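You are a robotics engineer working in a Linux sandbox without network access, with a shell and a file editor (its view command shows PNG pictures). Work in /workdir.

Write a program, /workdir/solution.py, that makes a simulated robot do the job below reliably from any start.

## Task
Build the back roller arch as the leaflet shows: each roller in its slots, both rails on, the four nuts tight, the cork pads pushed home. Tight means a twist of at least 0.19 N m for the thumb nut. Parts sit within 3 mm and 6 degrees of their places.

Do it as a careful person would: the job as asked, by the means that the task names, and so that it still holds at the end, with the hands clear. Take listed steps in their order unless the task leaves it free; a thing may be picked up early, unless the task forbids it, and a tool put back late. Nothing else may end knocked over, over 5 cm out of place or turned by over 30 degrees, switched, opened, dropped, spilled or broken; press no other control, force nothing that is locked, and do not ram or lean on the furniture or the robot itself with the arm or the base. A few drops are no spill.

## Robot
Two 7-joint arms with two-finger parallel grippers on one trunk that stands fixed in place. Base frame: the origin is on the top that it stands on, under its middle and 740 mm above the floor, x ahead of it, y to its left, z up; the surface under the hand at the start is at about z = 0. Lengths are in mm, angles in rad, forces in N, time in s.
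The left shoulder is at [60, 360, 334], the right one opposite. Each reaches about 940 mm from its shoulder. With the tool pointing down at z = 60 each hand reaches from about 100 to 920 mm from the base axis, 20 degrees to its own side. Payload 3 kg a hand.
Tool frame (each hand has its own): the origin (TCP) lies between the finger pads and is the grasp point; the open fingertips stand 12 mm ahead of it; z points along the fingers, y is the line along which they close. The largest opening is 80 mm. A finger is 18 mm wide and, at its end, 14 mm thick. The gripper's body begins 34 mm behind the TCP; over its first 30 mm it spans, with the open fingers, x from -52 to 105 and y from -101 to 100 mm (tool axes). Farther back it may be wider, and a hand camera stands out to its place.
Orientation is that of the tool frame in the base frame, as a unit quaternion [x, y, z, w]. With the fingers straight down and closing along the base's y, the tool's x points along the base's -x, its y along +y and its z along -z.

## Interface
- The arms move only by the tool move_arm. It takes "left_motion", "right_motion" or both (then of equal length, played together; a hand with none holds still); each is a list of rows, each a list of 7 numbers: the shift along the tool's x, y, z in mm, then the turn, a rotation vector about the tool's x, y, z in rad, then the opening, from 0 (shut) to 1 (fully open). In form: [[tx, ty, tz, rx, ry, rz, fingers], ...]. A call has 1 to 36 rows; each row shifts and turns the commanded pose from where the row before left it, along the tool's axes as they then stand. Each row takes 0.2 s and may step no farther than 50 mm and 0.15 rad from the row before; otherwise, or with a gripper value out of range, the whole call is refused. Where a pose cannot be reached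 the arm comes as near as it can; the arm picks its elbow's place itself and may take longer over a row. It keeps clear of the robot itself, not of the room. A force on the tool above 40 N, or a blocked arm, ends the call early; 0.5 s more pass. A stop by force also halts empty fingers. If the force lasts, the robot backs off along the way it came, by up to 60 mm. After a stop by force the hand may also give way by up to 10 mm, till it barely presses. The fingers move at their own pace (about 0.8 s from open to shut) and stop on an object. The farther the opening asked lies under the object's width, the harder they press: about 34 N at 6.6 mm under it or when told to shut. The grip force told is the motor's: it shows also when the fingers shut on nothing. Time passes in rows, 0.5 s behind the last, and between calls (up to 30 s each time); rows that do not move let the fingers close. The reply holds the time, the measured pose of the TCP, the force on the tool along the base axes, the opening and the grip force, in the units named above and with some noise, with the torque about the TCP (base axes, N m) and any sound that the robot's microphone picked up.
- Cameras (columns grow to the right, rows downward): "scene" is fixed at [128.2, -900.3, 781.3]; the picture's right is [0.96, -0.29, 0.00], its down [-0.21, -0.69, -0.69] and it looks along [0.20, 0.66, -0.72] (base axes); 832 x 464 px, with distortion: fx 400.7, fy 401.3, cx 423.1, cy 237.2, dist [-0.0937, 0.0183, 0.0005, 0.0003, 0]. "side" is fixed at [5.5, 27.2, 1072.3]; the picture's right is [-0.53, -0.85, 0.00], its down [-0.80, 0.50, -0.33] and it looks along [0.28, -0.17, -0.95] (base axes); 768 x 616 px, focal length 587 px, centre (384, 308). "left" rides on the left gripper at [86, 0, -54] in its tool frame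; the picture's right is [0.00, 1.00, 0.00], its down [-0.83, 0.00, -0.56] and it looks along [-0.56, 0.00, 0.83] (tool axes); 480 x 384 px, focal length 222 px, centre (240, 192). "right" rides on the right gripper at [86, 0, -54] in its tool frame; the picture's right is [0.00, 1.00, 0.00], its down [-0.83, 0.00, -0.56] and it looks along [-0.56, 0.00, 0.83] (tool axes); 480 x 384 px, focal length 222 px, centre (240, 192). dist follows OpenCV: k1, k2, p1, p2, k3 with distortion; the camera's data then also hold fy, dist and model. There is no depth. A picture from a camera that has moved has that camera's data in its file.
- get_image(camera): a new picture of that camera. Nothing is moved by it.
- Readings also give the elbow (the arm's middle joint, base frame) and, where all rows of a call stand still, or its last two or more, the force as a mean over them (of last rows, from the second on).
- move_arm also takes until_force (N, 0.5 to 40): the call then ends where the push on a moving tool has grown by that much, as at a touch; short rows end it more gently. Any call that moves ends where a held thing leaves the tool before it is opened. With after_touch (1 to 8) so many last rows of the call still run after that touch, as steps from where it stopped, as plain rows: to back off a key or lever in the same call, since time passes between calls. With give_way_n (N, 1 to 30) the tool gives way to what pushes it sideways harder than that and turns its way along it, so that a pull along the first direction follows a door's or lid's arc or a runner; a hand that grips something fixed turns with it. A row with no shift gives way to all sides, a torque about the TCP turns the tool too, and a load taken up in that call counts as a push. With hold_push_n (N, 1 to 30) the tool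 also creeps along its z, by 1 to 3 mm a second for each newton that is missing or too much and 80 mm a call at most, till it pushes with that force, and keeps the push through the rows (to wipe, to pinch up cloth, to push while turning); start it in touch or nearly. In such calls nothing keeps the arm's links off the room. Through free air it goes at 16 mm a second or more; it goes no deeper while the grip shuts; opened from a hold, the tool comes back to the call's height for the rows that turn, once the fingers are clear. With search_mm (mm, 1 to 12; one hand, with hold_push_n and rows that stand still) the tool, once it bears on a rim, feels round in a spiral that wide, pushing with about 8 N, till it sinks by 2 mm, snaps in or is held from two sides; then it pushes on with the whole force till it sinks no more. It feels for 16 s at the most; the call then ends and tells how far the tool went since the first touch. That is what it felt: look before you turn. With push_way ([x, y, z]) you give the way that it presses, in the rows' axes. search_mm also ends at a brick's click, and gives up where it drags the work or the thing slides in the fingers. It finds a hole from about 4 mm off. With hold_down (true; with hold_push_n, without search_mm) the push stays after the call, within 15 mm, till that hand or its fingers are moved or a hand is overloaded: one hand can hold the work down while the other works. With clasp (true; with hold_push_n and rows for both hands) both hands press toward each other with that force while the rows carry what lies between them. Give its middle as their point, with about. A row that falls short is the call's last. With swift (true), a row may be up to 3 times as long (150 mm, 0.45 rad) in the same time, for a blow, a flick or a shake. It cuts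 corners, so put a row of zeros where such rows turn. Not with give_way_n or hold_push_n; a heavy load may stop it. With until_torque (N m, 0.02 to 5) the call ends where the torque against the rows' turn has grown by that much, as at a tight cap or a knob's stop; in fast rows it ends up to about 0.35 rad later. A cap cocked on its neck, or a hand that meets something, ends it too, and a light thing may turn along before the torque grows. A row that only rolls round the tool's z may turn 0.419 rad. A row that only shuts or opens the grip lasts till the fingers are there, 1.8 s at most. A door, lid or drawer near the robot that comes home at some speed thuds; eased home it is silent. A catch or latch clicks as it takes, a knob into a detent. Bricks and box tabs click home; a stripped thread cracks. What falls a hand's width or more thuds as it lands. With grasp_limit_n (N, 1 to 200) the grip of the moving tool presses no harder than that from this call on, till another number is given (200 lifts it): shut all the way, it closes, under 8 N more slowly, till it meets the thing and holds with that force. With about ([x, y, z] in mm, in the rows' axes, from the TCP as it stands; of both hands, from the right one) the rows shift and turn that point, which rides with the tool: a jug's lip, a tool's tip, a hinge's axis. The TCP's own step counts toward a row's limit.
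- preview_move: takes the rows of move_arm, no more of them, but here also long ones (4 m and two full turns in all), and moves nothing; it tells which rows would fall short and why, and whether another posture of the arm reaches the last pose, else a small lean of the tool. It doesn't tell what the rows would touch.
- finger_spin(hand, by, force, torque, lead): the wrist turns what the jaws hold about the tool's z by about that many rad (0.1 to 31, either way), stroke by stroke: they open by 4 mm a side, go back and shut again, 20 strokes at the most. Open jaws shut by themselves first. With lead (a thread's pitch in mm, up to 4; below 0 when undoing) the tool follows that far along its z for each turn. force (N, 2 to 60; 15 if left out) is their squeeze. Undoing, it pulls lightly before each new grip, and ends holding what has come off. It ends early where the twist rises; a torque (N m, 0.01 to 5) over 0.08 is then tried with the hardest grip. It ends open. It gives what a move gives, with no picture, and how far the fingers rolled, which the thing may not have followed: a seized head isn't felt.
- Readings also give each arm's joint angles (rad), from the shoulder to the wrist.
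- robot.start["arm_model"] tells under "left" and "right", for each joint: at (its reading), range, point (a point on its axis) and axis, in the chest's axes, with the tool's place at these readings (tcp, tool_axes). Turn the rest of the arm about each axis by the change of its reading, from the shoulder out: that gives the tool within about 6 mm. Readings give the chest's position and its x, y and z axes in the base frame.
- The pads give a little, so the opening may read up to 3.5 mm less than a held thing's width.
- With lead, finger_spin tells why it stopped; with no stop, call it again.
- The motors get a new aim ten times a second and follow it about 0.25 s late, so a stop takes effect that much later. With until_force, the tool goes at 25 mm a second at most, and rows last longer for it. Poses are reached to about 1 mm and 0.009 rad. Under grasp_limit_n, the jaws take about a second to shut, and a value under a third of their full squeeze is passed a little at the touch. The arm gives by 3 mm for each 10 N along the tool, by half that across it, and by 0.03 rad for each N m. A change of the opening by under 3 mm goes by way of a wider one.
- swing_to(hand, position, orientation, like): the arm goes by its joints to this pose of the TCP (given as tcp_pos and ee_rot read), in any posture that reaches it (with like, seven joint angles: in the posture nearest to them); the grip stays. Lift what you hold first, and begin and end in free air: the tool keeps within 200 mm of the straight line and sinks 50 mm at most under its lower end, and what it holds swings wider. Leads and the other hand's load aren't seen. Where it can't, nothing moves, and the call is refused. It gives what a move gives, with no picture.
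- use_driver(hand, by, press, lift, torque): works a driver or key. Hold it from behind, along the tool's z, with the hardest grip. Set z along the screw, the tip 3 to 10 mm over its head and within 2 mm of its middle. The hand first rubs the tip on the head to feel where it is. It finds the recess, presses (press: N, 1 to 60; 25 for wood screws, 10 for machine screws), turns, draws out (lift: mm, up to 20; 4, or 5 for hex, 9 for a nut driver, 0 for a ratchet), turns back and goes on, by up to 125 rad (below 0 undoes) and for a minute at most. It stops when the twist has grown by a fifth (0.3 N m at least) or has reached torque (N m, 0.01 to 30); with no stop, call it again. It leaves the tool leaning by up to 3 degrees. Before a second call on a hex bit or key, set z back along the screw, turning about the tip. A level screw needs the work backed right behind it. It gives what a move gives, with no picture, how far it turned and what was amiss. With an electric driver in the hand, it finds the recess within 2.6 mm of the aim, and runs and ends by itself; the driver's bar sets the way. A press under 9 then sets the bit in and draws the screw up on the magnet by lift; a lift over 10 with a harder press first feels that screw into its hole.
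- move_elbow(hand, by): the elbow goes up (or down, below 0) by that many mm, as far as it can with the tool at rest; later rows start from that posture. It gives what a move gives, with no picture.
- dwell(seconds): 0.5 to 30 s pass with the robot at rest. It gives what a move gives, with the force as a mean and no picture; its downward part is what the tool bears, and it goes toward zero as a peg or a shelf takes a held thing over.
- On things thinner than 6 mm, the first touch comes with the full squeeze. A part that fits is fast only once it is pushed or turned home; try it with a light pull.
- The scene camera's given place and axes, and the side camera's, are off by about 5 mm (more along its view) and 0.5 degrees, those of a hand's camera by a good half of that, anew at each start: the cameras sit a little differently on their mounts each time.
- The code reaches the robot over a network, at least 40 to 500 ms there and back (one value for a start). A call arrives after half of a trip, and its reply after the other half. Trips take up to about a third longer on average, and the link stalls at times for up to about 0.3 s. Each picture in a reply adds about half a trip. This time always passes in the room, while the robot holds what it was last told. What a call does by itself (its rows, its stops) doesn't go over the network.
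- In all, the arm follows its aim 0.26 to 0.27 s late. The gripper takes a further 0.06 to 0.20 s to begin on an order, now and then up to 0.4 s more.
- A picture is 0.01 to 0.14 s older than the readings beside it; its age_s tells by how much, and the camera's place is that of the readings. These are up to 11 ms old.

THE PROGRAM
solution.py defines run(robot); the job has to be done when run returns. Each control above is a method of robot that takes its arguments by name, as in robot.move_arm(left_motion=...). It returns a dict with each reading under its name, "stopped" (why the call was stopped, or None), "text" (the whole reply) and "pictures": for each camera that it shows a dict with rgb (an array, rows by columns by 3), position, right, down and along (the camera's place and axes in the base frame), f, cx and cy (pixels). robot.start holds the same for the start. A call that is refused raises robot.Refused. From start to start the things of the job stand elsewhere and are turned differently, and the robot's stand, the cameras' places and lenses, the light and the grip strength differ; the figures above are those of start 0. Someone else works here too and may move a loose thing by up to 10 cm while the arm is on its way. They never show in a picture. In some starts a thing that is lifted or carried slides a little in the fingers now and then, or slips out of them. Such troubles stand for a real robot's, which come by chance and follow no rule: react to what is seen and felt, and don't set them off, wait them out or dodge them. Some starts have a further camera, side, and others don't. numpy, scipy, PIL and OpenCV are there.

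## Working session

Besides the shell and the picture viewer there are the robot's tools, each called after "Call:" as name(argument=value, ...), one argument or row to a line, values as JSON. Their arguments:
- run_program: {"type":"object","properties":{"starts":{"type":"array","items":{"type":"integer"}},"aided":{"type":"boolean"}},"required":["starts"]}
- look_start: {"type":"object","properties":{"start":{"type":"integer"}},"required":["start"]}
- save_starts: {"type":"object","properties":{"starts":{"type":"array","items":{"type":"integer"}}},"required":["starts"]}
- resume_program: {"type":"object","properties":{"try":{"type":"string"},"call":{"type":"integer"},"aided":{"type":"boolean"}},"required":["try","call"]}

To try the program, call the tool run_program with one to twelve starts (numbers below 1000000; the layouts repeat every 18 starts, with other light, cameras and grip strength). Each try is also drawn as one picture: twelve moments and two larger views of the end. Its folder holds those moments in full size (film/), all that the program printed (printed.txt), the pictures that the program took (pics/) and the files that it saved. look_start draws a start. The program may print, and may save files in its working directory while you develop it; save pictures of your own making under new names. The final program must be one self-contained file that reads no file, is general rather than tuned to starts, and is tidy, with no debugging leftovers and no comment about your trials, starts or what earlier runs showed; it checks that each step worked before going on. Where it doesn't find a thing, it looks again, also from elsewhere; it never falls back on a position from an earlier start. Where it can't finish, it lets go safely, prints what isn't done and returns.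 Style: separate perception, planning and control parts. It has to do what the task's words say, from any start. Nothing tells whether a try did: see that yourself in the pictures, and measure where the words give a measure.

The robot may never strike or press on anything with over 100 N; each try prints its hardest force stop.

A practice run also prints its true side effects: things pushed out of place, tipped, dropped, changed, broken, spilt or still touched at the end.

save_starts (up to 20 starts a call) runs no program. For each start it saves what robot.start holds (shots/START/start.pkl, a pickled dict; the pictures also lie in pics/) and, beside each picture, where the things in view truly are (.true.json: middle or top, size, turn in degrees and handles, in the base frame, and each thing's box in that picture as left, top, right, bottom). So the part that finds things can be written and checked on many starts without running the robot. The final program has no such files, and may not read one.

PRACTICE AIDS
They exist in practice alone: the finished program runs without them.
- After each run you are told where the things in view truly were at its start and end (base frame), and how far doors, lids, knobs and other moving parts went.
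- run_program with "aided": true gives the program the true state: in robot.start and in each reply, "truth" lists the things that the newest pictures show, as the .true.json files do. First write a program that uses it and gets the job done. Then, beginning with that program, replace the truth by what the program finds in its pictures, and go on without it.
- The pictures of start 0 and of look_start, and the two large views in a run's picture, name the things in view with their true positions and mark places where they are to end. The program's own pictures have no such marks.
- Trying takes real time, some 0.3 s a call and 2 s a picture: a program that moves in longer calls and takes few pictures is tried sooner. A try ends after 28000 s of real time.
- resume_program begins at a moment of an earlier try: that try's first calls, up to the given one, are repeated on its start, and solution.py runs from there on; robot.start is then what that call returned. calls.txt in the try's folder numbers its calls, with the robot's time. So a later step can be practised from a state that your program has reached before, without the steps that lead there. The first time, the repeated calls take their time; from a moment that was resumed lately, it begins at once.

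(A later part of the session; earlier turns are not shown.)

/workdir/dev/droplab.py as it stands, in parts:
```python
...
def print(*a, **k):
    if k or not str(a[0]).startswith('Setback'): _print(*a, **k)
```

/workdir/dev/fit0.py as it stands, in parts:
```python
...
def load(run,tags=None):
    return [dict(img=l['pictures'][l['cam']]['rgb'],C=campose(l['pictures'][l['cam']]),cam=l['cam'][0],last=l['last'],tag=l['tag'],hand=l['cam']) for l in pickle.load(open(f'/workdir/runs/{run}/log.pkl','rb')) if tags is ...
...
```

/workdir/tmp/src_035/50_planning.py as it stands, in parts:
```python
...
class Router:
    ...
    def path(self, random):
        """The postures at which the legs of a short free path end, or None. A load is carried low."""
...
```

Call:
run_program(
  starts=[189,190,191,192,193,194,195,196,197,198,199,200],
)

```text
start 189: the program ran to its end; ended at 1760 s after 841 calls; force stops 0; side effects: none; picture: runs/038_start189/film.png
truly, at the start (base frame, mm): arch frame middle [364.0, -160.0, 37.0], turned -90.0 degrees; smooth roller middle [295.0, 120.0, 24.0], turned -90.0 degrees; ridged roller middle [293.0, 237.0, 18.0], turned -100.0 degrees; ball roller middle [298.0, -407.0, 24.0], turned -92.0 degrees; ridged roller middle [296.0, -462.0, 24.0], turned -92.0 degrees; ball roller middle [295.0, 64.0, 24.0], turned -90.0 degrees; ridged roller middle [248.0, -684.0, 18.0], turned 36.0 degrees; smooth roller middle [294.0, -518.0, 24.0], turned -92.0 degrees; curved rail middle [184.0, -245.0, 26.0], turned -90.0 degrees; cork pad middle [523.0, 75.0, 14.0], turned -88.0 degrees; curved rail middle [473.0, -180.0, 26.0], turned -89.0 degrees; cork pad middle [609.0, 166.0, 14.0], turned -106.0 degrees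; thumb nut middle [419.0, -434.0, 8.0], turned -154.0 degrees; thumb nut middle [587.0, -448.0, 8.0], turned 112.0 degrees; thumb nut middle [497.0, -581.0, 8.0], turned 15.0 degrees; thumb nut middle [408.0, -519.0, 8.0], turned 71.0 degrees
truly, at the end (base frame, mm): arch frame middle [364.0, -161.0, 37.0], turned -91.0 degrees; smooth roller middle [364.0, -41.0, 37.0], turned -90.0 degrees; ridged roller middle [365.0, -82.0, 54.0], turned -91.0 degrees; ball roller middle [364.0, -121.0, 64.0], turned -90.0 degrees; ridged roller middle [364.0, -161.0, 68.0], turned 89.0 degrees; ball roller middle [363.0, -200.0, 64.0], turned 89.0 degrees; ridged roller middle [363.0, -241.0, 54.0], turned 89.0 degrees; smooth roller middle [363.0, -281.0, 37.0], turned -91.0 degrees; curved rail middle [430.0, -162.0, 56.0], turned -91.0 degrees; cork pad middle [362.0, -328.0, 40.0], turned 89.0 degrees; curved rail middle [298.0, -161.0, 56.0], turned -91.0 degrees; cork pad middle [365.0, 6.0, 40.0], turned -91.0 degrees; thumb nut middle [428.0, -328.0, 44.0], turned 102.0 degrees; thumb nut middle [296.0, -326.0, 44.0], turned 173.0 degrees; thumb nut middle [431.0, 4.0, 44.0], turned 71.0 degrees; thumb nut middle [299.0, 6.0, 44.0], turned 1.0 degrees
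Setback: something has been moved.
Setback: a cork pad slipped out of the fingers.
The arch is built.

start 190: the program ran to its end; ended at 1670 s after 902 calls; force stops 1, the hardest at 40 N; side effects: none; picture: runs/038_start190/film.png
truly, at the start (base frame, mm): arch frame middle [328.0, -157.0, 37.0], turned -90.0 degrees; smooth roller middle [303.0, 130.0, 24.0], turned -92.0 degrees; ridged roller middle [330.0, 284.0, 18.0], turned -93.0 degrees; ball roller middle [310.0, -429.0, 24.0], turned -88.0 degrees; ridged roller middle [312.0, -485.0, 24.0], turned -88.0 degrees; ball roller middle [145.0, 26.0, 17.0], turned 177.0 degrees; ridged roller middle [317.0, -597.0, 24.0], turned -88.0 degrees; smooth roller middle [437.0, -679.0, 18.0], turned 83.0 degrees; curved rail middle [220.0, -180.0, 26.0], turned -89.0 degrees; cork pad middle [426.0, 162.0, 14.0], turned -175.0 degrees; curved rail middle [473.0, -182.0, 26.0], turned -90.0 degrees; cork pad middle [551.0, 100.0, 14.0], turned 85.0 degrees; thumb nut middle [617.0, -449.0, 8.0], turned -165.0 degrees; thumb nut middle [84.0, -475.0, 8.0], turned -131.0 degrees; thumb nut middle [418.0, -376.0, 8.0], turned -176.0 degrees; thumb nut middle [461.0, -468.0, 8.0], turned 25.0 degrees
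truly, at the end (base frame, mm): arch frame middle [327.0, -156.0, 37.0], turned -90.0 degrees; smooth roller middle [327.0, -276.0, 37.0], turned 90.0 degrees; ridged roller middle [328.0, -76.0, 54.0], turned -90.0 degrees; ball roller middle [327.0, -116.0, 65.0], turned 90.0 degrees; ridged roller middle [327.0, -236.0, 54.0], turned -90.0 degrees; ball roller middle [327.0, -197.0, 64.0], turned -90.0 degrees; ridged roller middle [327.0, -156.0, 68.0], turned -90.0 degrees; curved rail middle [393.0, -156.0, 56.0], turned 90.0 degrees; cork pad middle [327.0, -323.0, 40.0], turned 90.0 degrees; curved rail middle [262.0, -156.0, 56.0], turned -90.0 degrees; cork pad middle [328.0, 11.0, 40.0], turned -90.0 degrees; thumb nut middle [393.0, -322.0, 44.0], turned -19.0 degrees; thumb nut middle [261.0, -322.0, 44.0], turned 38.0 degrees; thumb nut middle [262.0, 10.0, 44.0], turned 177.0 degrees; thumb nut middle [394.0, 10.0, 44.0], turned 76.0 degrees; left back pad middle [485.0, 910.0, 48.0], turned -90.0 degrees
The arch is built.

start 191: the program ran to its end; ended at 1635 s after 793 calls; force stops 1, the hardest at 40 N; side effects: none; picture: runs/038_start191/film.png
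truly, at the start (base frame, mm): arch frame middle [356.0, -357.0, 37.0], turned -90.0 degrees; smooth roller middle [326.0, -71.0, 24.0], turned -90.0 degrees; ridged roller middle [326.0, -15.0, 24.0], turned -90.0 degrees; ball roller middle [224.0, -614.0, 24.0], turned -88.0 degrees; ridged roller middle [225.0, -669.0, 24.0], turned -88.0 degrees; ball roller middle [326.0, -128.0, 24.0], turned -90.0 degrees; ridged roller middle [301.0, -885.0, 18.0], turned -77.0 degrees; smooth roller middle [461.0, -736.0, 18.0], turned 2.0 degrees; curved rail middle [189.0, -342.0, 26.0], turned -85.0 degrees; cork pad middle [356.0, 67.0, 14.0], turned -138.0 degrees; curved rail middle [458.0, -430.0, 26.0], turned -90.0 degrees; cork pad middle [517.0, -81.0, 14.0], turned -116.0 degrees; thumb nut middle [388.0, -615.0, 8.0], turned -157.0 degrees; thumb nut middle [405.0, -667.0, 8.0], turned -37.0 degrees; thumb nut middle [163.0, -563.0, 8.0], turned 179.0 degrees; thumb nut middle [617.0, -639.0, 8.0], turned 97.0 degrees
truly, at the end (base frame, mm): arch frame middle [356.0, -357.0, 37.0], turned -90.0 degrees; smooth roller middle [356.0, -238.0, 37.0], turned -90.0 degrees; ridged roller middle [356.0, -357.0, 68.0], turned -90.0 degrees; ball roller middle [356.0, -397.0, 64.0], turned -90.0 degrees; ridged roller middle [356.0, -437.0, 54.0], turned -90.0 degrees; ball roller middle [356.0, -318.0, 64.0], turned -90.0 degrees; ridged roller middle [356.0, -278.0, 54.0], turned 90.0 degrees; smooth roller middle [356.0, -477.0, 37.0], turned 90.0 degrees; curved rail middle [290.0, -358.0, 56.0], turned -90.0 degrees; cork pad middle [355.0, -190.0, 40.0], turned -90.0 degrees; curved rail middle [422.0, -358.0, 56.0], turned -90.0 degrees; cork pad middle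 [356.0, -524.0, 40.0], turned -90.0 degrees; thumb nut middle [421.0, -191.0, 44.0], turned 173.0 degrees; thumb nut middle [422.0, -523.0, 44.0], turned 39.0 degrees; thumb nut middle [290.0, -192.0, 44.0], turned -135.0 degrees; thumb nut middle [290.0, -524.0, 44.0], turned 24.0 degrees
Setback: a rail slipped out of the fingers.
The arch is built.

start 192: the program ran to its end; ended at 1387 s after 811 calls; force stops 0; side effects: none; picture: runs/038_start192/film.png
truly, at the start (base frame, mm): arch frame middle [357.0, -171.0, 37.0], turned -89.0 degrees; smooth roller middle [242.0, 152.0, 24.0], turned -52.0 degrees; ridged roller middle [510.0, 238.0, 18.0], turned 88.0 degrees; ball roller middle [295.0, -401.0, 24.0], turned -90.0 degrees; ridged roller middle [294.0, -456.0, 24.0], turned -90.0 degrees; ball roller middle [276.0, 108.0, 24.0], turned -52.0 degrees; ridged roller middle [194.0, -647.0, 18.0], turned 81.0 degrees; smooth roller middle [294.0, -512.0, 24.0], turned -90.0 degrees; curved rail middle [238.0, -169.0, 26.0], turned -87.0 degrees; cork pad middle [142.0, -138.0, 14.0], turned 177.0 degrees; curved rail middle [484.0, -188.0, 26.0], turned -89.0 degrees; cork pad middle [563.0, 149.0, 14.0], turned 16.0 degrees; thumb nut middle [473.0, -433.0, 8.0], turned -20.0 degrees; thumb nut middle [585.0, -439.0, 8.0], turned -89.0 degrees; thumb nut middle [409.0, -522.0, 8.0], turned 145.0 degrees; thumb nut middle [463.0, -519.0, 8.0], turned -100.0 degrees
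truly, at the end (base frame, mm): arch frame middle [357.0, -172.0, 37.0], turned -89.0 degrees; smooth roller middle [355.0, -52.0, 37.0], turned 91.0 degrees; ridged roller middle [356.0, -91.0, 54.0], turned 91.0 degrees; ball roller middle [358.0, -212.0, 64.0], turned -89.0 degrees; ridged roller middle [357.0, -172.0, 68.0], turned 91.0 degrees; ball roller middle [357.0, -132.0, 64.0], turned -89.0 degrees; ridged roller middle [358.0, -251.0, 54.0], turned 91.0 degrees; smooth roller middle [360.0, -291.0, 37.0], turned -89.0 degrees; curved rail middle [291.0, -173.0, 56.0], turned -89.0 degrees; cork pad middle [359.0, -338.0, 40.0], turned -89.0 degrees; curved rail middle [423.0, -171.0, 56.0], turned 91.0 degrees; cork pad middle [354.0, -5.0, 40.0], turned -89.0 degrees; thumb nut middle [420.0, -5.0, 44.0], turned 34.0 degrees; thumb nut middle [293.0, -339.0, 44.0], turned -7.0 degrees; thumb nut middle [288.0, -7.0, 44.0], turned -119.0 degrees; thumb nut middle [425.0, -337.0, 44.0], turned 3.0 degrees
Setback: a smooth roller slipped out of the fingers.
Setback: something has been moved.
The arch is built.

start 193: the program ran to its end; ended at 1891 s after 994 calls; force stops 0; side effects: none; picture: runs/038_start193/film.png
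truly, at the start (base frame, mm): arch frame middle [325.0, -108.0, 37.0], turned -91.0 degrees; smooth roller middle [295.0, 170.0, 24.0], turned -90.0 degrees; ridged roller middle [287.0, 299.0, 18.0], turned -61.0 degrees; ball roller middle [268.0, -361.0, 24.0], turned -88.0 degrees; ridged roller middle [270.0, -416.0, 24.0], turned -88.0 degrees; ball roller middle [295.0, 114.0, 24.0], turned -90.0 degrees; ridged roller middle [356.0, -627.0, 18.0], turned 121.0 degrees; smooth roller middle [272.0, -472.0, 24.0], turned -88.0 degrees; curved rail middle [148.0, -31.0, 26.0], turned -97.0 degrees; cork pad middle [511.0, 125.0, 14.0], turned -85.0 degrees; curved rail middle [451.0, -153.0, 26.0], turned -91.0 degrees; cork pad middle [641.0, 175.0, 14.0], turned 81.0 degrees; thumb nut middle [421.0, -513.0, 8.0], turned 176.0 degrees; thumb nut middle [575.0, -506.0, 8.0], turned -87.0 degrees; thumb nut middle [403.0, -410.0, 8.0], turned 74.0 degrees; thumb nut middle [396.0, -355.0, 8.0], turned -178.0 degrees
truly, at the end (base frame, mm): arch frame middle [325.0, -108.0, 37.0], turned -91.0 degrees; smooth roller middle [328.0, 11.0, 37.0], turned -91.0 degrees; ridged roller middle [326.0, -28.0, 54.0], turned -91.0 degrees; ball roller middle [326.0, -69.0, 64.0], turned -91.0 degrees; ridged roller middle [325.0, -109.0, 68.0], turned 89.0 degrees; ball roller middle [325.0, -148.0, 64.0], turned 89.0 degrees; ridged roller middle [324.0, -188.0, 54.0], turned 89.0 degrees; smooth roller middle [324.0, -228.0, 37.0], turned 89.0 degrees; curved rail middle [391.0, -110.0, 56.0], turned -91.0 degrees; cork pad middle [322.0, -275.0, 40.0], turned 89.0 degrees; curved rail middle [259.0, -106.0, 56.0], turned -91.0 degrees; thumb nut middle [256.0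, -273.0, 44.0], turned 63.0 degrees; thumb nut middle [388.0, -276.0, 44.0], turned 166.0 degrees; thumb nut middle [262.0, 59.0, 44.0], turned -31.0 degrees; thumb nut middle [394.0, 56.0, 44.0], turned 107.0 degrees; muscle stimulator middle [485.0, 644.0, 43.0], turned -90.0 degrees
Setback: a rail slipped out of the fingers.
Setback: a cork pad slipped out of the fingers.
The arch is built.

start 194: the program ran to its end; ended at 1446 s after 799 calls; force stops 0; side effects: none; picture: runs/038_start194/film.png
truly, at the start (base frame, mm): arch frame middle [310.0, -180.0, 37.0], turned -79.0 degrees; smooth roller middle [401.0, 253.0, 18.0], turned -95.0 degrees; ridged roller middle [141.0, 153.0, 18.0], turned -17.0 degrees; ball roller middle [290.0, -420.0, 24.0], turned -90.0 degrees; ridged roller middle [290.0, -476.0, 24.0], turned -90.0 degrees; ball roller middle [295.0, 64.0, 24.0], turned -90.0 degrees; ridged roller middle [359.0, -657.0, 18.0], turned -113.0 degrees; smooth roller middle [291.0, -532.0, 24.0], turned -90.0 degrees; curved rail middle [140.0, -137.0, 26.0], turned -85.0 degrees; cork pad middle [462.0, 132.0, 14.0], turned -2.0 degrees; curved rail middle [451.0, -146.0, 26.0], turned -88.0 degrees; cork pad middle [568.0, 139.0, 14.0], turned -160.0 degrees; thumb nut middle [447.0, -565.0, 8.0], turned 138.0 degrees; thumb nut middle [402.0, -466.0, 8.0], turned -52.0 degrees; thumb nut middle [462.0, -434.0, 8.0], turned 163.0 degrees; thumb nut middle [494.0, -495.0, 8.0], turned -79.0 degrees
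truly, at the end (base frame, mm): arch frame middle [309.0, -181.0, 37.0], turned -79.0 degrees; smooth roller middle [331.0, -300.0, 37.0], turned 101.0 degrees; ridged roller middle [324.0, -260.0, 54.0], turned -78.0 degrees; ball roller middle [317.0, -221.0, 64.0], turned -79.0 degrees; ridged roller middle [309.0, -181.0, 68.0], turned -79.0 degrees; ball roller middle [301.0, -142.0, 64.0], turned 101.0 degrees; ridged roller middle [294.0, -103.0, 54.0], turned -79.0 degrees; smooth roller middle [287.0, -64.0, 37.0], turned 101.0 degrees; curved rail middle [244.0, -195.0, 56.0], turned 101.0 degrees; cork pad middle [341.0, -345.0, 40.0], turned 101.0 degrees; curved rail middle [374.0, -168.0, 56.0], turned -79.0 degrees; cork pad middle [277.0, -17.0, 40.0], turned 101.0 degrees; thumb nut middle [275.0, -357.0, 44.0], turned 45.0 degrees; thumb nut middle [213.0, -31.0, 44.0], turned 57.0 degrees; thumb nut middle [343.0, -6.0, 44.0], turned -127.0 degrees; thumb nut middle [405.0, -332.0, 44.0], turned -144.0 degrees
Setback: a ridged roller slipped out of the fingers.
Setback: the frame or the part in the fingers has shifted.
Setback: the frame or the part in the fingers has shifted.
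The arch is built.

start 195: the program ran to its end; ended at 1522 s after 767 calls; force stops 1, the hardest at 40 N; side effects: none; picture: runs/038_start195/film.png
truly, at the start (base frame, mm): arch frame middle [348.0, -285.0, 37.0], turned -89.0 degrees; smooth roller middle [243.0, 19.0, 24.0], turned -96.0 degrees; ridged roller middle [259.0, 132.0, 18.0], turned -179.0 degrees; ball roller middle [295.0, -522.0, 24.0], turned -90.0 degrees; ridged roller middle [295.0, -577.0, 24.0], turned -90.0 degrees; ball roller middle [238.0, -37.0, 24.0], turned -96.0 degrees; ridged roller middle [211.0, -790.0, 18.0], turned 133.0 degrees; smooth roller middle [295.0, -633.0, 24.0], turned -90.0 degrees; curved rail middle [191.0, -302.0, 26.0], turned -98.0 degrees; cork pad middle [392.0, -37.0, 14.0], turned -99.0 degrees; curved rail middle [462.0, -295.0, 26.0], turned -88.0 degrees; cork pad middle [514.0, 53.0, 14.0], turned 60.0 degrees; thumb nut middle [482.0, -567.0, 8.0], turned -10.0 degrees; thumb nut middle [413.0, -594.0, 8.0], turned 123.0 degrees; thumb nut middle [424.0, -519.0, 8.0], turned 110.0 degrees; thumb nut middle [541.0, -573.0, 8.0], turned -18.0 degrees
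truly, at the end (base frame, mm): arch frame middle [349.0, -286.0, 37.0], turned -89.0 degrees; smooth roller middle [351.0, -406.0, 37.0], turned 91.0 degrees; ridged roller middle [348.0, -286.0, 68.0], turned 91.0 degrees; ball roller middle [350.0, -327.0, 64.0], turned -89.0 degrees; ridged roller middle [350.0, -366.0, 54.0], turned -89.0 degrees; ball roller middle [348.0, -247.0, 64.0], turned -89.0 degrees; ridged roller middle [347.0, -206.0, 54.0], turned -89.0 degrees; smooth roller middle [347.0, -167.0, 37.0], turned 91.0 degrees; curved rail middle [415.0, -286.0, 56.0], turned -89.0 degrees; cork pad middle [352.0, -453.0, 40.0], turned 91.0 degrees; curved rail middle [283.0, -288.0, 56.0], turned -89.0 degrees; cork pad middle [346.0, -119.0, 40.0], turned -89.0 degrees; thumb nut middle [417.0, -451.0, 44.0], turned 68.0 degrees; thumb nut middle [285.0, -453.0, 44.0], turned -6.0 degrees; thumb nut middle [412.0, -119.0, 44.0], turned -135.0 degrees; thumb nut middle [280.0, -121.0, 44.0], turned -47.0 degrees
Setback: a thumb nut slipped out of the fingers.
The arch is built.

start 196: the program ran to its end; ended at 1521 s after 696 calls; force stops 0; side effects: none; picture: runs/038_start196/film.png
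truly, at the start (base frame, mm): arch frame middle [331.0, -184.0, 37.0], turned -88.0 degrees; smooth roller middle [231.0, 106.0, 24.0], turned -98.0 degrees; ridged roller middle [77.0, -188.0, 18.0], turned 141.0 degrees; ball roller middle [301.0, -410.0, 24.0], turned -89.0 degrees; ridged roller middle [303.0, -466.0, 24.0], turned -89.0 degrees; ball roller middle [224.0, 50.0, 24.0], turned -98.0 degrees; ridged roller middle [212.0, -642.0, 18.0], turned -97.0 degrees; smooth roller middle [304.0, -522.0, 24.0], turned -89.0 degrees; curved rail middle [214.0, -181.0, 26.0], turned -92.0 degrees; cork pad middle [422.0, 86.0, 14.0], turned -110.0 degrees; curved rail middle [454.0, -200.0, 26.0], turned -88.0 degrees; cork pad middle [534.0, 186.0, 14.0], turned 162.0 degrees; thumb nut middle [443.0, -468.0, 8.0], turned -68.0 degrees; thumb nut middle [635.0, -422.0, 8.0], turned 95.0 degrees; thumb nut middle [418.0, -536.0, 8.0], turned 50.0 degrees; thumb nut middle [533.0, -484.0, 8.0], turned -165.0 degrees
truly, at the end (base frame, mm): arch frame middle [332.0, -184.0, 37.0], turned -88.0 degrees; smooth roller middle [327.0, -65.0, 37.0], turned -88.0 degrees; ridged roller middle [330.0, -105.0, 54.0], turned -88.0 degrees; ball roller middle [334.0, -224.0, 64.0], turned -88.0 degrees; ridged roller middle [335.0, -264.0, 54.0], turned -88.0 degrees; ball roller middle [330.0, -145.0, 64.0], turned -88.0 degrees; ridged roller middle [331.0, -184.0, 68.0], turned -88.0 degrees; smooth roller middle [336.0, -304.0, 37.0], turned -88.0 degrees; curved rail middle [266.0, -187.0, 56.0], turned -88.0 degrees; cork pad middle [338.0, -351.0, 40.0], turned 92.0 degrees; curved rail middle [398.0, -181.0, 56.0], turned -88.0 degrees; cork pad middle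 [326.0, -18.0, 40.0], turned -88.0 degrees; thumb nut middle [404.0, -348.0, 44.0], turned 176.0 degrees; thumb nut middle [272.0, -352.0, 44.0], turned 30.0 degrees; thumb nut middle [260.0, -21.0, 44.0], turned -49.0 degrees; thumb nut middle [392.0, -16.0, 44.0], turned -116.0 degrees
The arch is built.

start 197: the program ran to its end; ended at 1327 s after 742 calls; force stops 0; side effects: none; picture: runs/038_start197/film.png
truly, at the start (base frame, mm): arch frame middle [337.0, -180.0, 37.0], turned -85.0 degrees; smooth roller middle [268.0, 126.0, 24.0], turned -83.0 degrees; ridged roller middle [298.0, 243.0, 18.0], turned -56.0 degrees; ball roller middle [276.0, -433.0, 24.0], turned -91.0 degrees; ridged roller middle [275.0, -488.0, 24.0], turned -91.0 degrees; ball roller middle [114.0, -116.0, 17.0], turned 171.0 degrees; ridged roller middle [274.0, -665.0, 18.0], turned 138.0 degrees; smooth roller middle [273.0, -544.0, 24.0], turned -91.0 degrees; curved rail middle [203.0, -210.0, 26.0], turned -90.0 degrees; cork pad middle [424.0, 77.0, 14.0], turned 133.0 degrees; curved rail middle [477.0, -180.0, 26.0], turned -90.0 degrees; cork pad middle [466.0, 179.0, 14.0], turned 66.0 degrees; thumb nut middle [528.0, -463.0, 8.0], turned -158.0 degrees; thumb nut middle [479.0, -462.0, 8.0], turned 165.0 degrees; thumb nut middle [535.0, -524.0, 8.0], turned -22.0 degrees; thumb nut middle [401.0, -474.0, 8.0], turned -122.0 degrees
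truly, at the end (base frame, mm): arch frame middle [337.0, -181.0, 37.0], turned -86.0 degrees; smooth roller middle [326.0, -62.0, 37.0], turned -86.0 degrees; ridged roller middle [342.0, -261.0, 54.0], turned 95.0 degrees; ball roller middle [340.0, -221.0, 64.0], turned -85.0 degrees; ridged roller middle [330.0, -101.0, 54.0], turned -85.0 degrees; ball roller middle [333.0, -141.0, 64.0], turned 95.0 degrees; ridged roller middle [336.0, -181.0, 68.0], turned 95.0 degrees; smooth roller middle [347.0, -300.0, 37.0], turned -86.0 degrees; curved rail middle [403.0, -176.0, 56.0], turned 94.0 degrees; cork pad middle [323.0, -15.0, 40.0], turned -86.0 degrees; curved rail middle [270.0, -187.0, 56.0], turned -86.0 degrees; cork pad middle [350.0, -347.0, 40.0], turned -86.0 degrees; thumb nut middle [258.0, -21.0, 44.0], turned 163.0 degrees; thumb nut middle [389.0, -10.0, 44.0], turned -128.0 degrees; thumb nut middle [284.0, -352.0, 44.0], turned -124.0 degrees; thumb nut middle [415.0, -341.0, 44.0], turned 138.0 degrees
The arch is built.

start 198: the program ran to its end; ended at 1475 s after 799 calls; force stops 0; side effects: none; picture: runs/038_start198/film.png
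truly, at the start (base frame, mm): arch frame middle [348.0, -170.0, 37.0], turned -88.0 degrees; smooth roller middle [275.0, 159.0, 24.0], turned -90.0 degrees; ridged roller middle [275.0, 215.0, 24.0], turned -90.0 degrees; ball roller middle [275.0, -463.0, 24.0], turned -94.0 degrees; ridged roller middle [272.0, -518.0, 24.0], turned -94.0 degrees; ball roller middle [275.0, 103.0, 24.0], turned -90.0 degrees; ridged roller middle [265.0, -630.0, 24.0], turned -94.0 degrees; smooth roller middle [228.0, -224.0, 18.0], turned 175.0 degrees; curved rail middle [134.0, -98.0, 26.0], turned -91.0 degrees; cork pad middle [347.0, 288.0, 14.0], turned 86.0 degrees; curved rail middle [465.0, -180.0, 26.0], turned -90.0 degrees; cork pad middle [449.0, 217.0, 14.0], turned 26.0 degrees; thumb nut middle [421.0, -448.0, 8.0], turned 95.0 degrees; thumb nut middle [433.0, -521.0, 8.0], turned 73.0 degrees; thumb nut middle [598.0, -417.0, 8.0], turned -152.0 degrees; thumb nut middle [487.0, -432.0, 8.0], turned -139.0 degrees
truly, at the end (base frame, mm): arch frame middle [348.0, -170.0, 37.0], turned -89.0 degrees; smooth roller middle [344.0, -50.0, 37.0], turned -89.0 degrees; ridged roller middle [346.0, -90.0, 54.0], turned 91.0 degrees; ball roller middle [348.0, -209.0, 65.0], turned 91.0 degrees; ridged roller middle [350.0, -250.0, 54.0], turned -89.0 degrees; ball roller middle [347.0, -131.0, 64.0], turned -89.0 degrees; ridged roller middle [347.0, -170.0, 68.0], turned -89.0 degrees; smooth roller middle [352.0, -289.0, 37.0], turned 91.0 degrees; curved rail middle [414.0, -168.0, 56.0], turned 91.0 degrees; cork pad middle [344.0, -3.0, 40.0], turned -89.0 degrees; curved rail middle [282.0, -172.0, 56.0], turned -89.0 degrees; cork pad middle [351.0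, -337.0, 40.0], turned 91.0 degrees; thumb nut middle [410.0, -2.0, 44.0], turned 154.0 degrees; thumb nut middle [418.0, -334.0, 44.0], turned -35.0 degrees; thumb nut middle [286.0, -337.0, 44.0], turned -4.0 degrees; thumb nut middle [278.0, -6.0, 44.0], turned -34.0 degrees
Setback: a smooth roller slipped out of the fingers.
The arch is built.

start 199: the program ran to its end; ended at 1905 s after 875 calls; force stops 0; side effects: none; picture: runs/038_start199/film.png
truly, at the start (base frame, mm): arch frame middle [350.0, -178.0, 37.0], turned -93.0 degrees; smooth roller middle [279.0, 110.0, 24.0], turned -83.0 degrees; ridged roller middle [273.0, 166.0, 24.0], turned -83.0 degrees; ball roller middle [295.0, -421.0, 24.0], turned -90.0 degrees; ridged roller middle [295.0, -477.0, 24.0], turned -90.0 degrees; ball roller middle [590.0, 174.0, 17.0], turned -16.0 degrees; ridged roller middle [295.0, -589.0, 24.0], turned -90.0 degrees; smooth roller middle [290.0, -681.0, 18.0], turned 116.0 degrees; curved rail middle [119.0, -40.0, 26.0], turned 76.0 degrees; cork pad middle [472.0, 126.0, 14.0], turned -116.0 degrees; curved rail middle [478.0, -166.0, 26.0], turned -93.0 degrees; cork pad middle [466.0, 242.0, 14.0], turned -87.0 degrees; thumb nut middle [439.0, -544.0, 8.0], turned -71.0 degrees; thumb nut middle [158.0, -288.0, 8.0], turned -61.0 degrees; thumb nut middle [411.0, -437.0, 8.0], turned -47.0 degrees; thumb nut middle [592.0, -462.0, 8.0], turned 164.0 degrees
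truly, at the end (base frame, mm): arch frame middle [350.0, -154.0, 37.0], turned -94.0 degrees; smooth roller middle [343.0, -274.0, 37.0], turned -94.0 degrees; ridged roller middle [355.0, -74.0, 54.0], turned -94.0 degrees; ball roller middle [348.0, -194.0, 64.0], turned -94.0 degrees; ridged roller middle [345.0, -234.0, 54.0], turned -94.0 degrees; ball roller middle [353.0, -114.0, 65.0], turned -94.0 degrees; ridged roller middle [351.0, -154.0, 68.0], turned 86.0 degrees; smooth roller middle [358.0, -34.0, 37.0], turned -94.0 degrees; curved rail middle [416.0, -159.0, 56.0], turned 86.0 degrees; cork pad middle [339.0, -320.0, 40.0], turned 86.0 degrees; curved rail middle [284.0, -151.0, 56.0], turned -94.0 degrees; cork pad middle [361.0, 13.0, 40.0], turned -94.0 degrees; thumb nut middle [295.0, 16.0, 44.0], turned 0.0 degrees; thumb nut middle [274.0, -315.0, 44.0], turned 131.0 degrees; thumb nut middle [427.0, 7.0, 44.0], turned 26.0 degrees; thumb nut middle [405.0, -324.0, 44.0], turned 125.0 degrees
Setback: a ball roller slipped out of the fingers.
Setback: a smooth roller slipped out of the fingers.
Setback: something has been moved.
Setback: a rail slipped out of the fingers.
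The arch is built.

start 200: the program ran to its end; ended at 1492 s after 755 calls; force stops 0; side effects: none; picture: runs/038_start200/film.png
truly, at the start (base frame, mm): arch frame middle [326.0, 21.0, 37.0], turned -92.0 degrees; smooth roller middle [319.0, 313.0, 24.0], turned -91.0 degrees; ridged roller middle [339.0, 454.0, 18.0], turned 125.0 degrees; ball roller middle [273.0, -205.0, 24.0], turned -88.0 degrees; ridged roller middle [276.0, -261.0, 24.0], turned -88.0 degrees; ball roller middle [319.0, 256.0, 24.0], turned -91.0 degrees; ridged roller middle [408.0, -419.0, 18.0], turned 38.0 degrees; smooth roller middle [132.0, 80.0, 18.0], turned -161.0 degrees; curved rail middle [218.0, 20.0, 26.0], turned -90.0 degrees; cork pad middle [512.0, 323.0, 14.0], turned -67.0 degrees; curved rail middle [462.0, 30.0, 26.0], turned -96.0 degrees; cork pad middle [483.0, 420.0, 14.0], turned -64.0 degrees; thumb nut middle [394.0, -269.0, 8.0], turned 128.0 degrees; thumb nut middle [531.0, -332.0, 8.0], turned 150.0 degrees; thumb nut middle [463.0, -209.0, 8.0], turned 51.0 degrees; thumb nut middle [551.0, -252.0, 8.0], turned -22.0 degrees
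truly, at the end (base frame, mm): arch frame middle [325.0, 20.0, 37.0], turned -92.0 degrees; smooth roller middle [329.0, 140.0, 37.0], turned -92.0 degrees; ridged roller middle [328.0, 100.0, 54.0], turned -92.0 degrees; ball roller middle [324.0, -20.0, 64.0], turned -92.0 degrees; ridged roller middle [325.0, 20.0, 68.0], turned -92.0 degrees; ball roller middle [327.0, 60.0, 64.0], turned -92.0 degrees; ridged roller middle [323.0, -60.0, 54.0], turned -92.0 degrees; smooth roller middle [321.0, -100.0, 37.0], turned -92.0 degrees; curved rail middle [391.0, 18.0, 56.0], turned 88.0 degrees; cork pad middle [330.0, 187.0, 40.0], turned 88.0 degrees; curved rail middle [259.0, 22.0, 56.0], turned -92.0 degrees; cork pad middle [320.0, -147.0, 40.0], turned -92.0 degrees; thumb nut middle [265.0, 188.0, 44.0], turned -168.0 degrees; thumb nut middle [386.0, -148.0, 44.0], turned -144.0 degrees; thumb nut middle [396.0, 184.0, 44.0], turned 119.0 degrees; thumb nut middle [254.0, -144.0, 44.0], turned 11.0 degrees
Setback: something has been moved.
The arch is built.
```

View /workdir/runs/038_start193/film.png

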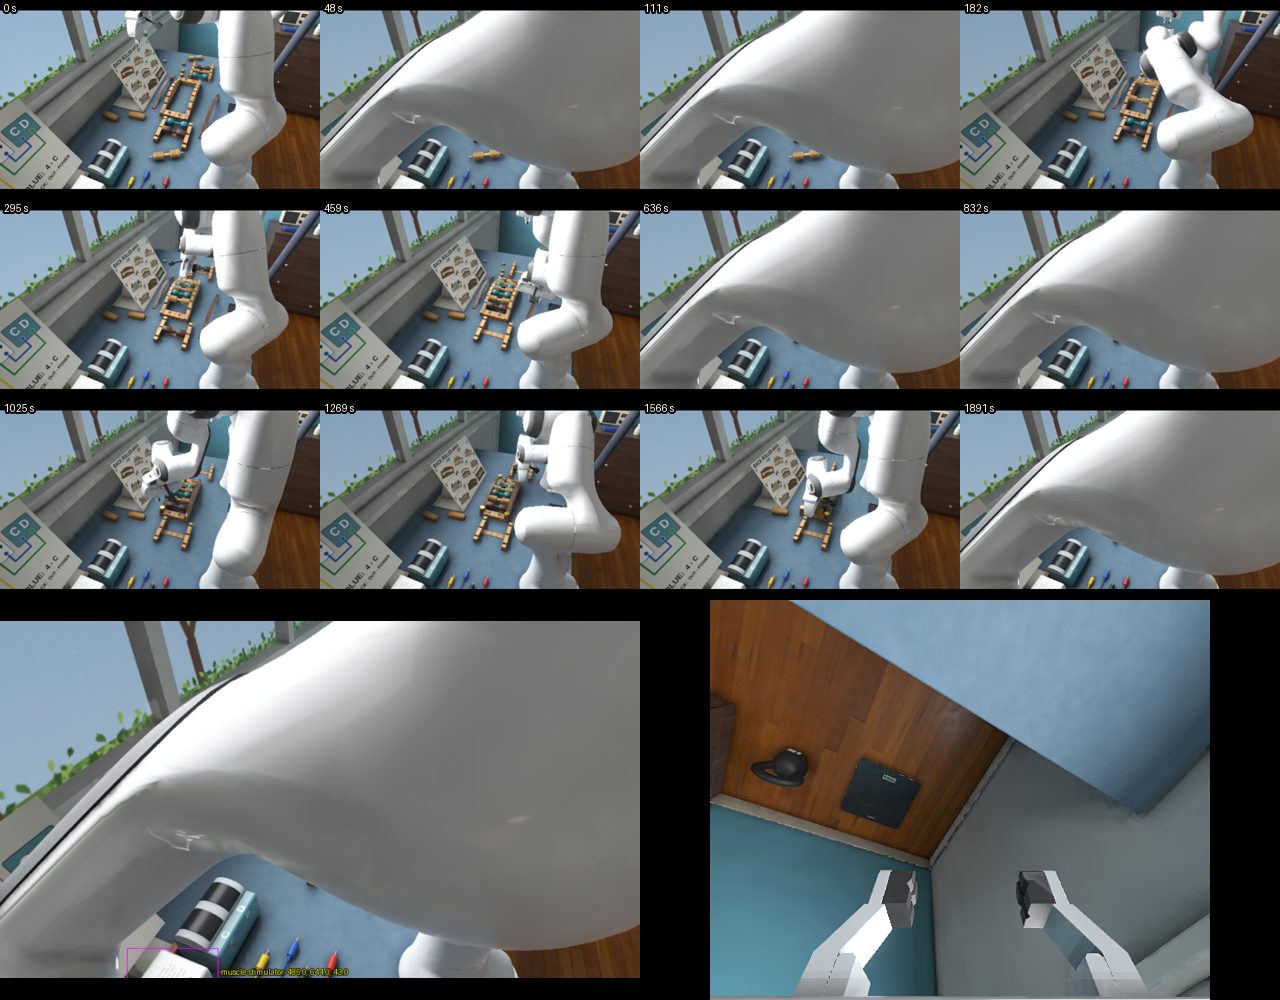

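```bash
cd /workdir && ls runs/038_start193 runs/038_start193/film; ls runs/038_start193/pics | tail -4; tail -12 runs/038_start193/calls.txt | cut -c1-200; for s in 190 191 195; do grep -i "force\|stop" runs/038_start$s/calls.txt | grep -v "grown\|grew" | head -3 | cut -c1-200; done
```

```text
runs/038_start193:
calls.txt
film
film.png
pics
printed.txt
solution.py

runs/038_start193/film:
00_0s.png
01_48s.png
02_111s.png
03_182s.png
04_295s.png
05_459s.png
06_636s.png
07_832s.png
08_1025s.png
09_1269s.png
10_1566s.png
11_1891s.png
989_left.json
989_left.png
991_right.json
991_right.png
983 1869.1 s move_arm
984 1870.9 s move_arm
985 1873.0 s swing_to
986 1874.9 s swing_to
987 1876.0 s move_arm
988 1877.5 s move_arm
989 1881.0 s move_arm
990 1882.8 s move_arm
991 1883.6 s move_arm
992 1883.8 s get_image
993 1887.8 s swing_to
994 1891.3 s swing_to
```

```bash
cd /workdir && cat > dev/last.py <<'EOF'
import sys,glob,cv2,numpy as np,os
ims=[]
for d in sorted(glob.glob('/workdir/runs/'+sys.argv[1])):
    fs=sorted(glob.glob(d+'/pics/*_left.png')+glob.glob(d+'/pics/*_right.png'),key=lambda f:int(os.path.basename(f).split('_')[0]))
    for f in fs[-int(sys.argv[2]):]:
        im=cv2.resize(cv2.imread(f),(400,320),interpolation=cv2.INTER_AREA);cv2.putText(im,d[-3:]+' '+os.path.basename(f)[:-4],(4,16),0,0.55,(0,255,255),2);ims.append(im)
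while len(ims)%4: ims.append(ims[0]*0)
cv2.imwrite('/workdir/tmp/m.png',np.vstack([np.hstack(ims[i:i+4]) for i in range(0,len(ims),4)]))
EOF
python3 dev/last.py "038_*" 1; cp tmp/m.png tmp/m1.png; python3 dev/last.py "038_start19[03]" 6
```

```text
(no output)
```

View /workdir/tmp/m1.png

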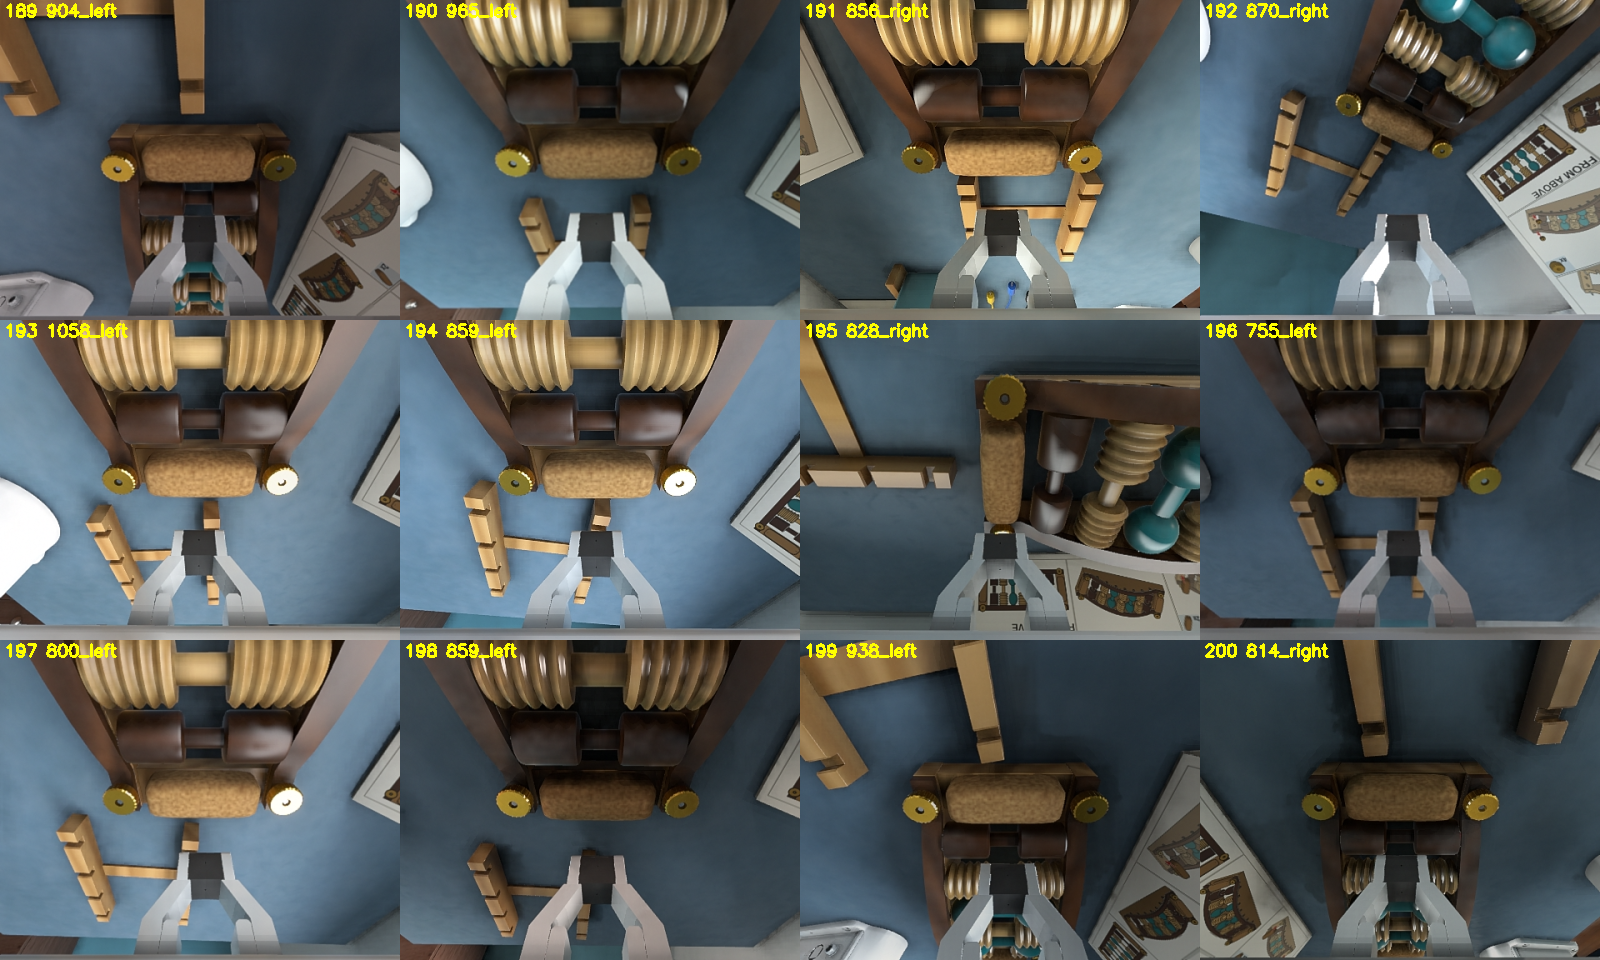

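View /workdir/tmp/m.png

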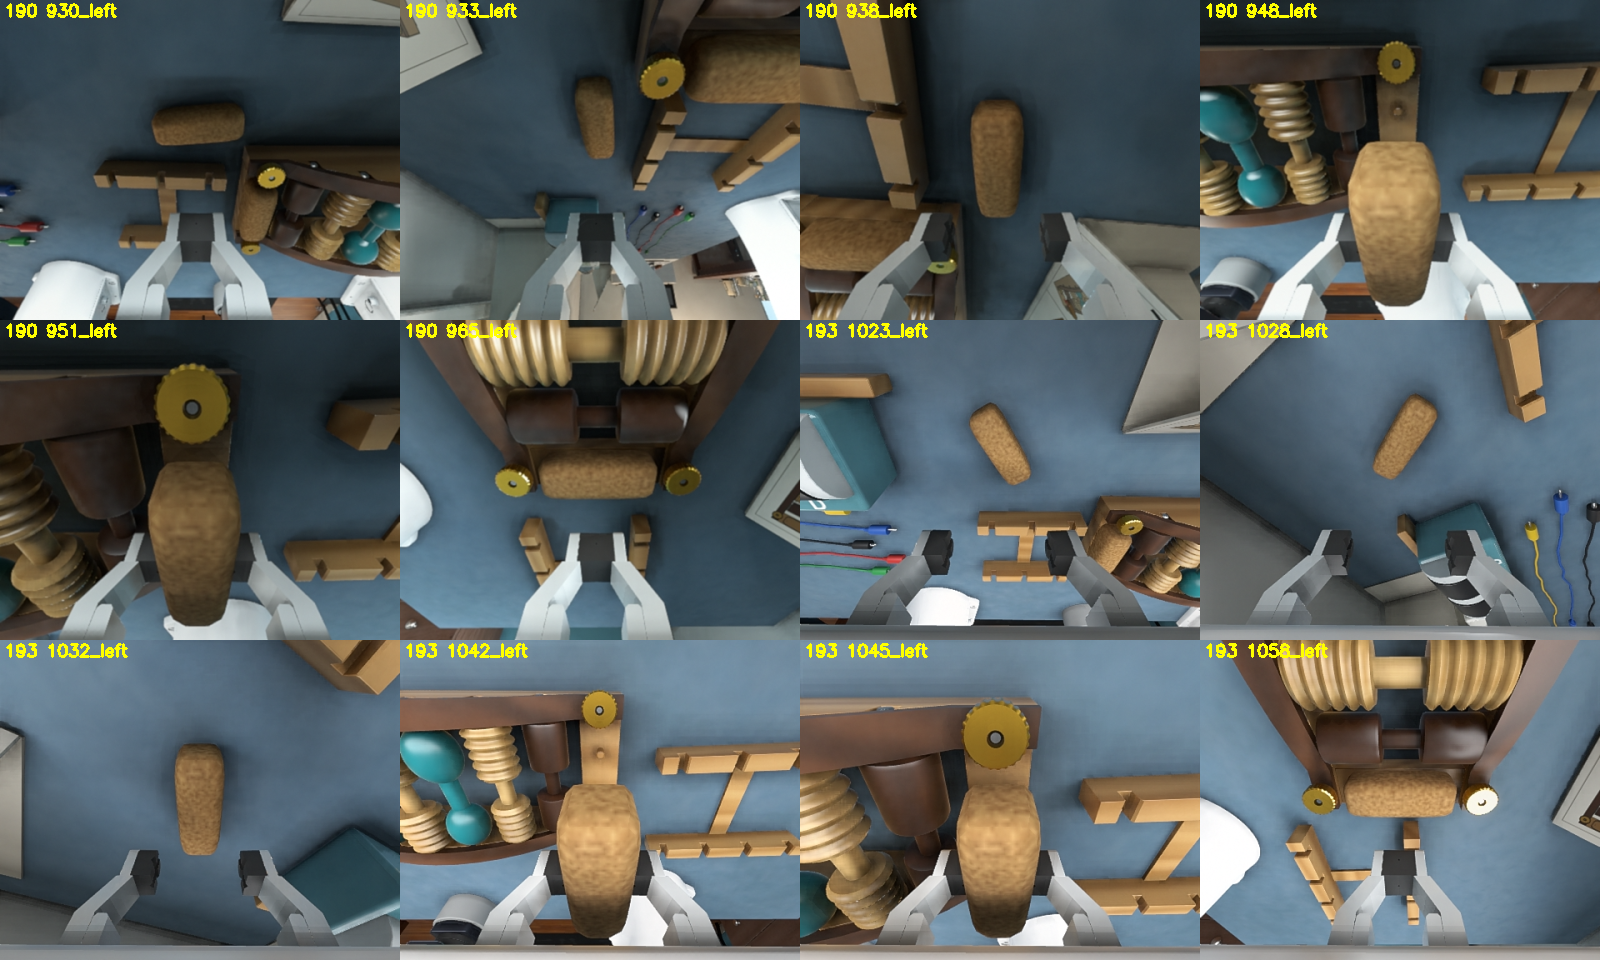

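```bash
cd /workdir && python3 - <<'EOF'
import glob,json,os,numpy as np
d='runs/038_start199/pics/'
fs=sorted(glob.glob(d+'*_left.json')+glob.glob(d+'*_right.json'),key=lambda f:int(os.path.basename(f).split('_')[0]))
M=np.array([[0,-0.8274,-0.5616],[1,0,0],[0,-0.5616,0.8274]])
out=[]
for f in fs:
    j=json.load(open(f))
    try:
        R=np.column_stack([j['right'],j['down'],j['along']])@M.T;p=np.array(j['position'])-R@(86,0,-54)
    except KeyError: print(j);break
    out.append('%s:%d,%d,%d'%(os.path.basename(f)[:5],*p))
print(' '.join(out[20:110]))
EOF
```

```text
101_r:273,165,83 113_r:354,-99,155 116_r:354,-99,97 123_r:355,-95,115 129_r:298,-480,89 140_r:345,-258,161 144_r:345,-259,103 151_r:348,-259,121 158_r:588,171,77 169_r:350,-139,165 172_r:349,-139,108 179_r:349,-135,125 185_r:294,-428,81 197_r:350,-419,175 200_r:295,-475,175 203_r:327,-446,155 207_r:349,-363,155 210_r:328,-342,155 216_r:348,-179,117 226_r:314,-141,248 230_r:350,-106,246 239_l:297,-390,83 249_l:349,-194,171 252_l:348,-193,115 258_l:348,-195,132 265_r:290,-681,77 276_r:284,-695,183 279_r:319,-729,175 282_r:288,-672,167 285_r:288,-687,167 288_r:345,-710,156 294_r:290,-683,77 297_r:278,-690,183 300_r:290,-738,176 303_r:209,-666,167 307_r:201,-680,168 310_r:261,-704,155 314_r:205,-678,77 326_r:358,-34,138 329_r:361,-36,81 336_r:358,-28,96 343_l:280,110,83 354_l:344,-273,138 357_l:346,-274,80 363_l:344,-279,99 368_l:123,-63,111 379_l:418,-179,194 383_r:406,-309,245 386_r:459,-345,244 388_l:417,-179,118 393_l:417,-179,93 395_r:459,-345,244 399_l:424,-179,152 401_r:459,-345,244 410_r:486,-38,90 419_r:462,-238,183 422_r:474,-190,175 425_r:443,-297,278 428_r:529,-248,278 432_r:443,-199,278 438_l:471,-267,113 451_r:474,-260,183 454_r:461,-237,183 457_r:434,-201,277 460_r:483,-287,278 463_r:533,-201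,278 471_l:480,-271,113 481_l:282,-172,195 485_r:300,-346,232 489_r:308,-323,256 491_l:283,-170,118 495_l:283,-171,94 497_r:308,-324,256 501_l:279,-171,153 503_r:308,-324,256 509_r:410,-436,72 520_r:426,6,158 523_r:424,7,77 579_r:427,7,116 585_r:439,-544,73 595_r:295,14,158 598_r:294,13,78 658_r:295,13,117 665_r:592,-462,72 675_r:407,-324,159 678_r:407,-324,78 738_r:406,-325,116 745_l:162,-281,75 756_l:123,-98,68 765_l:120,-90,73
```

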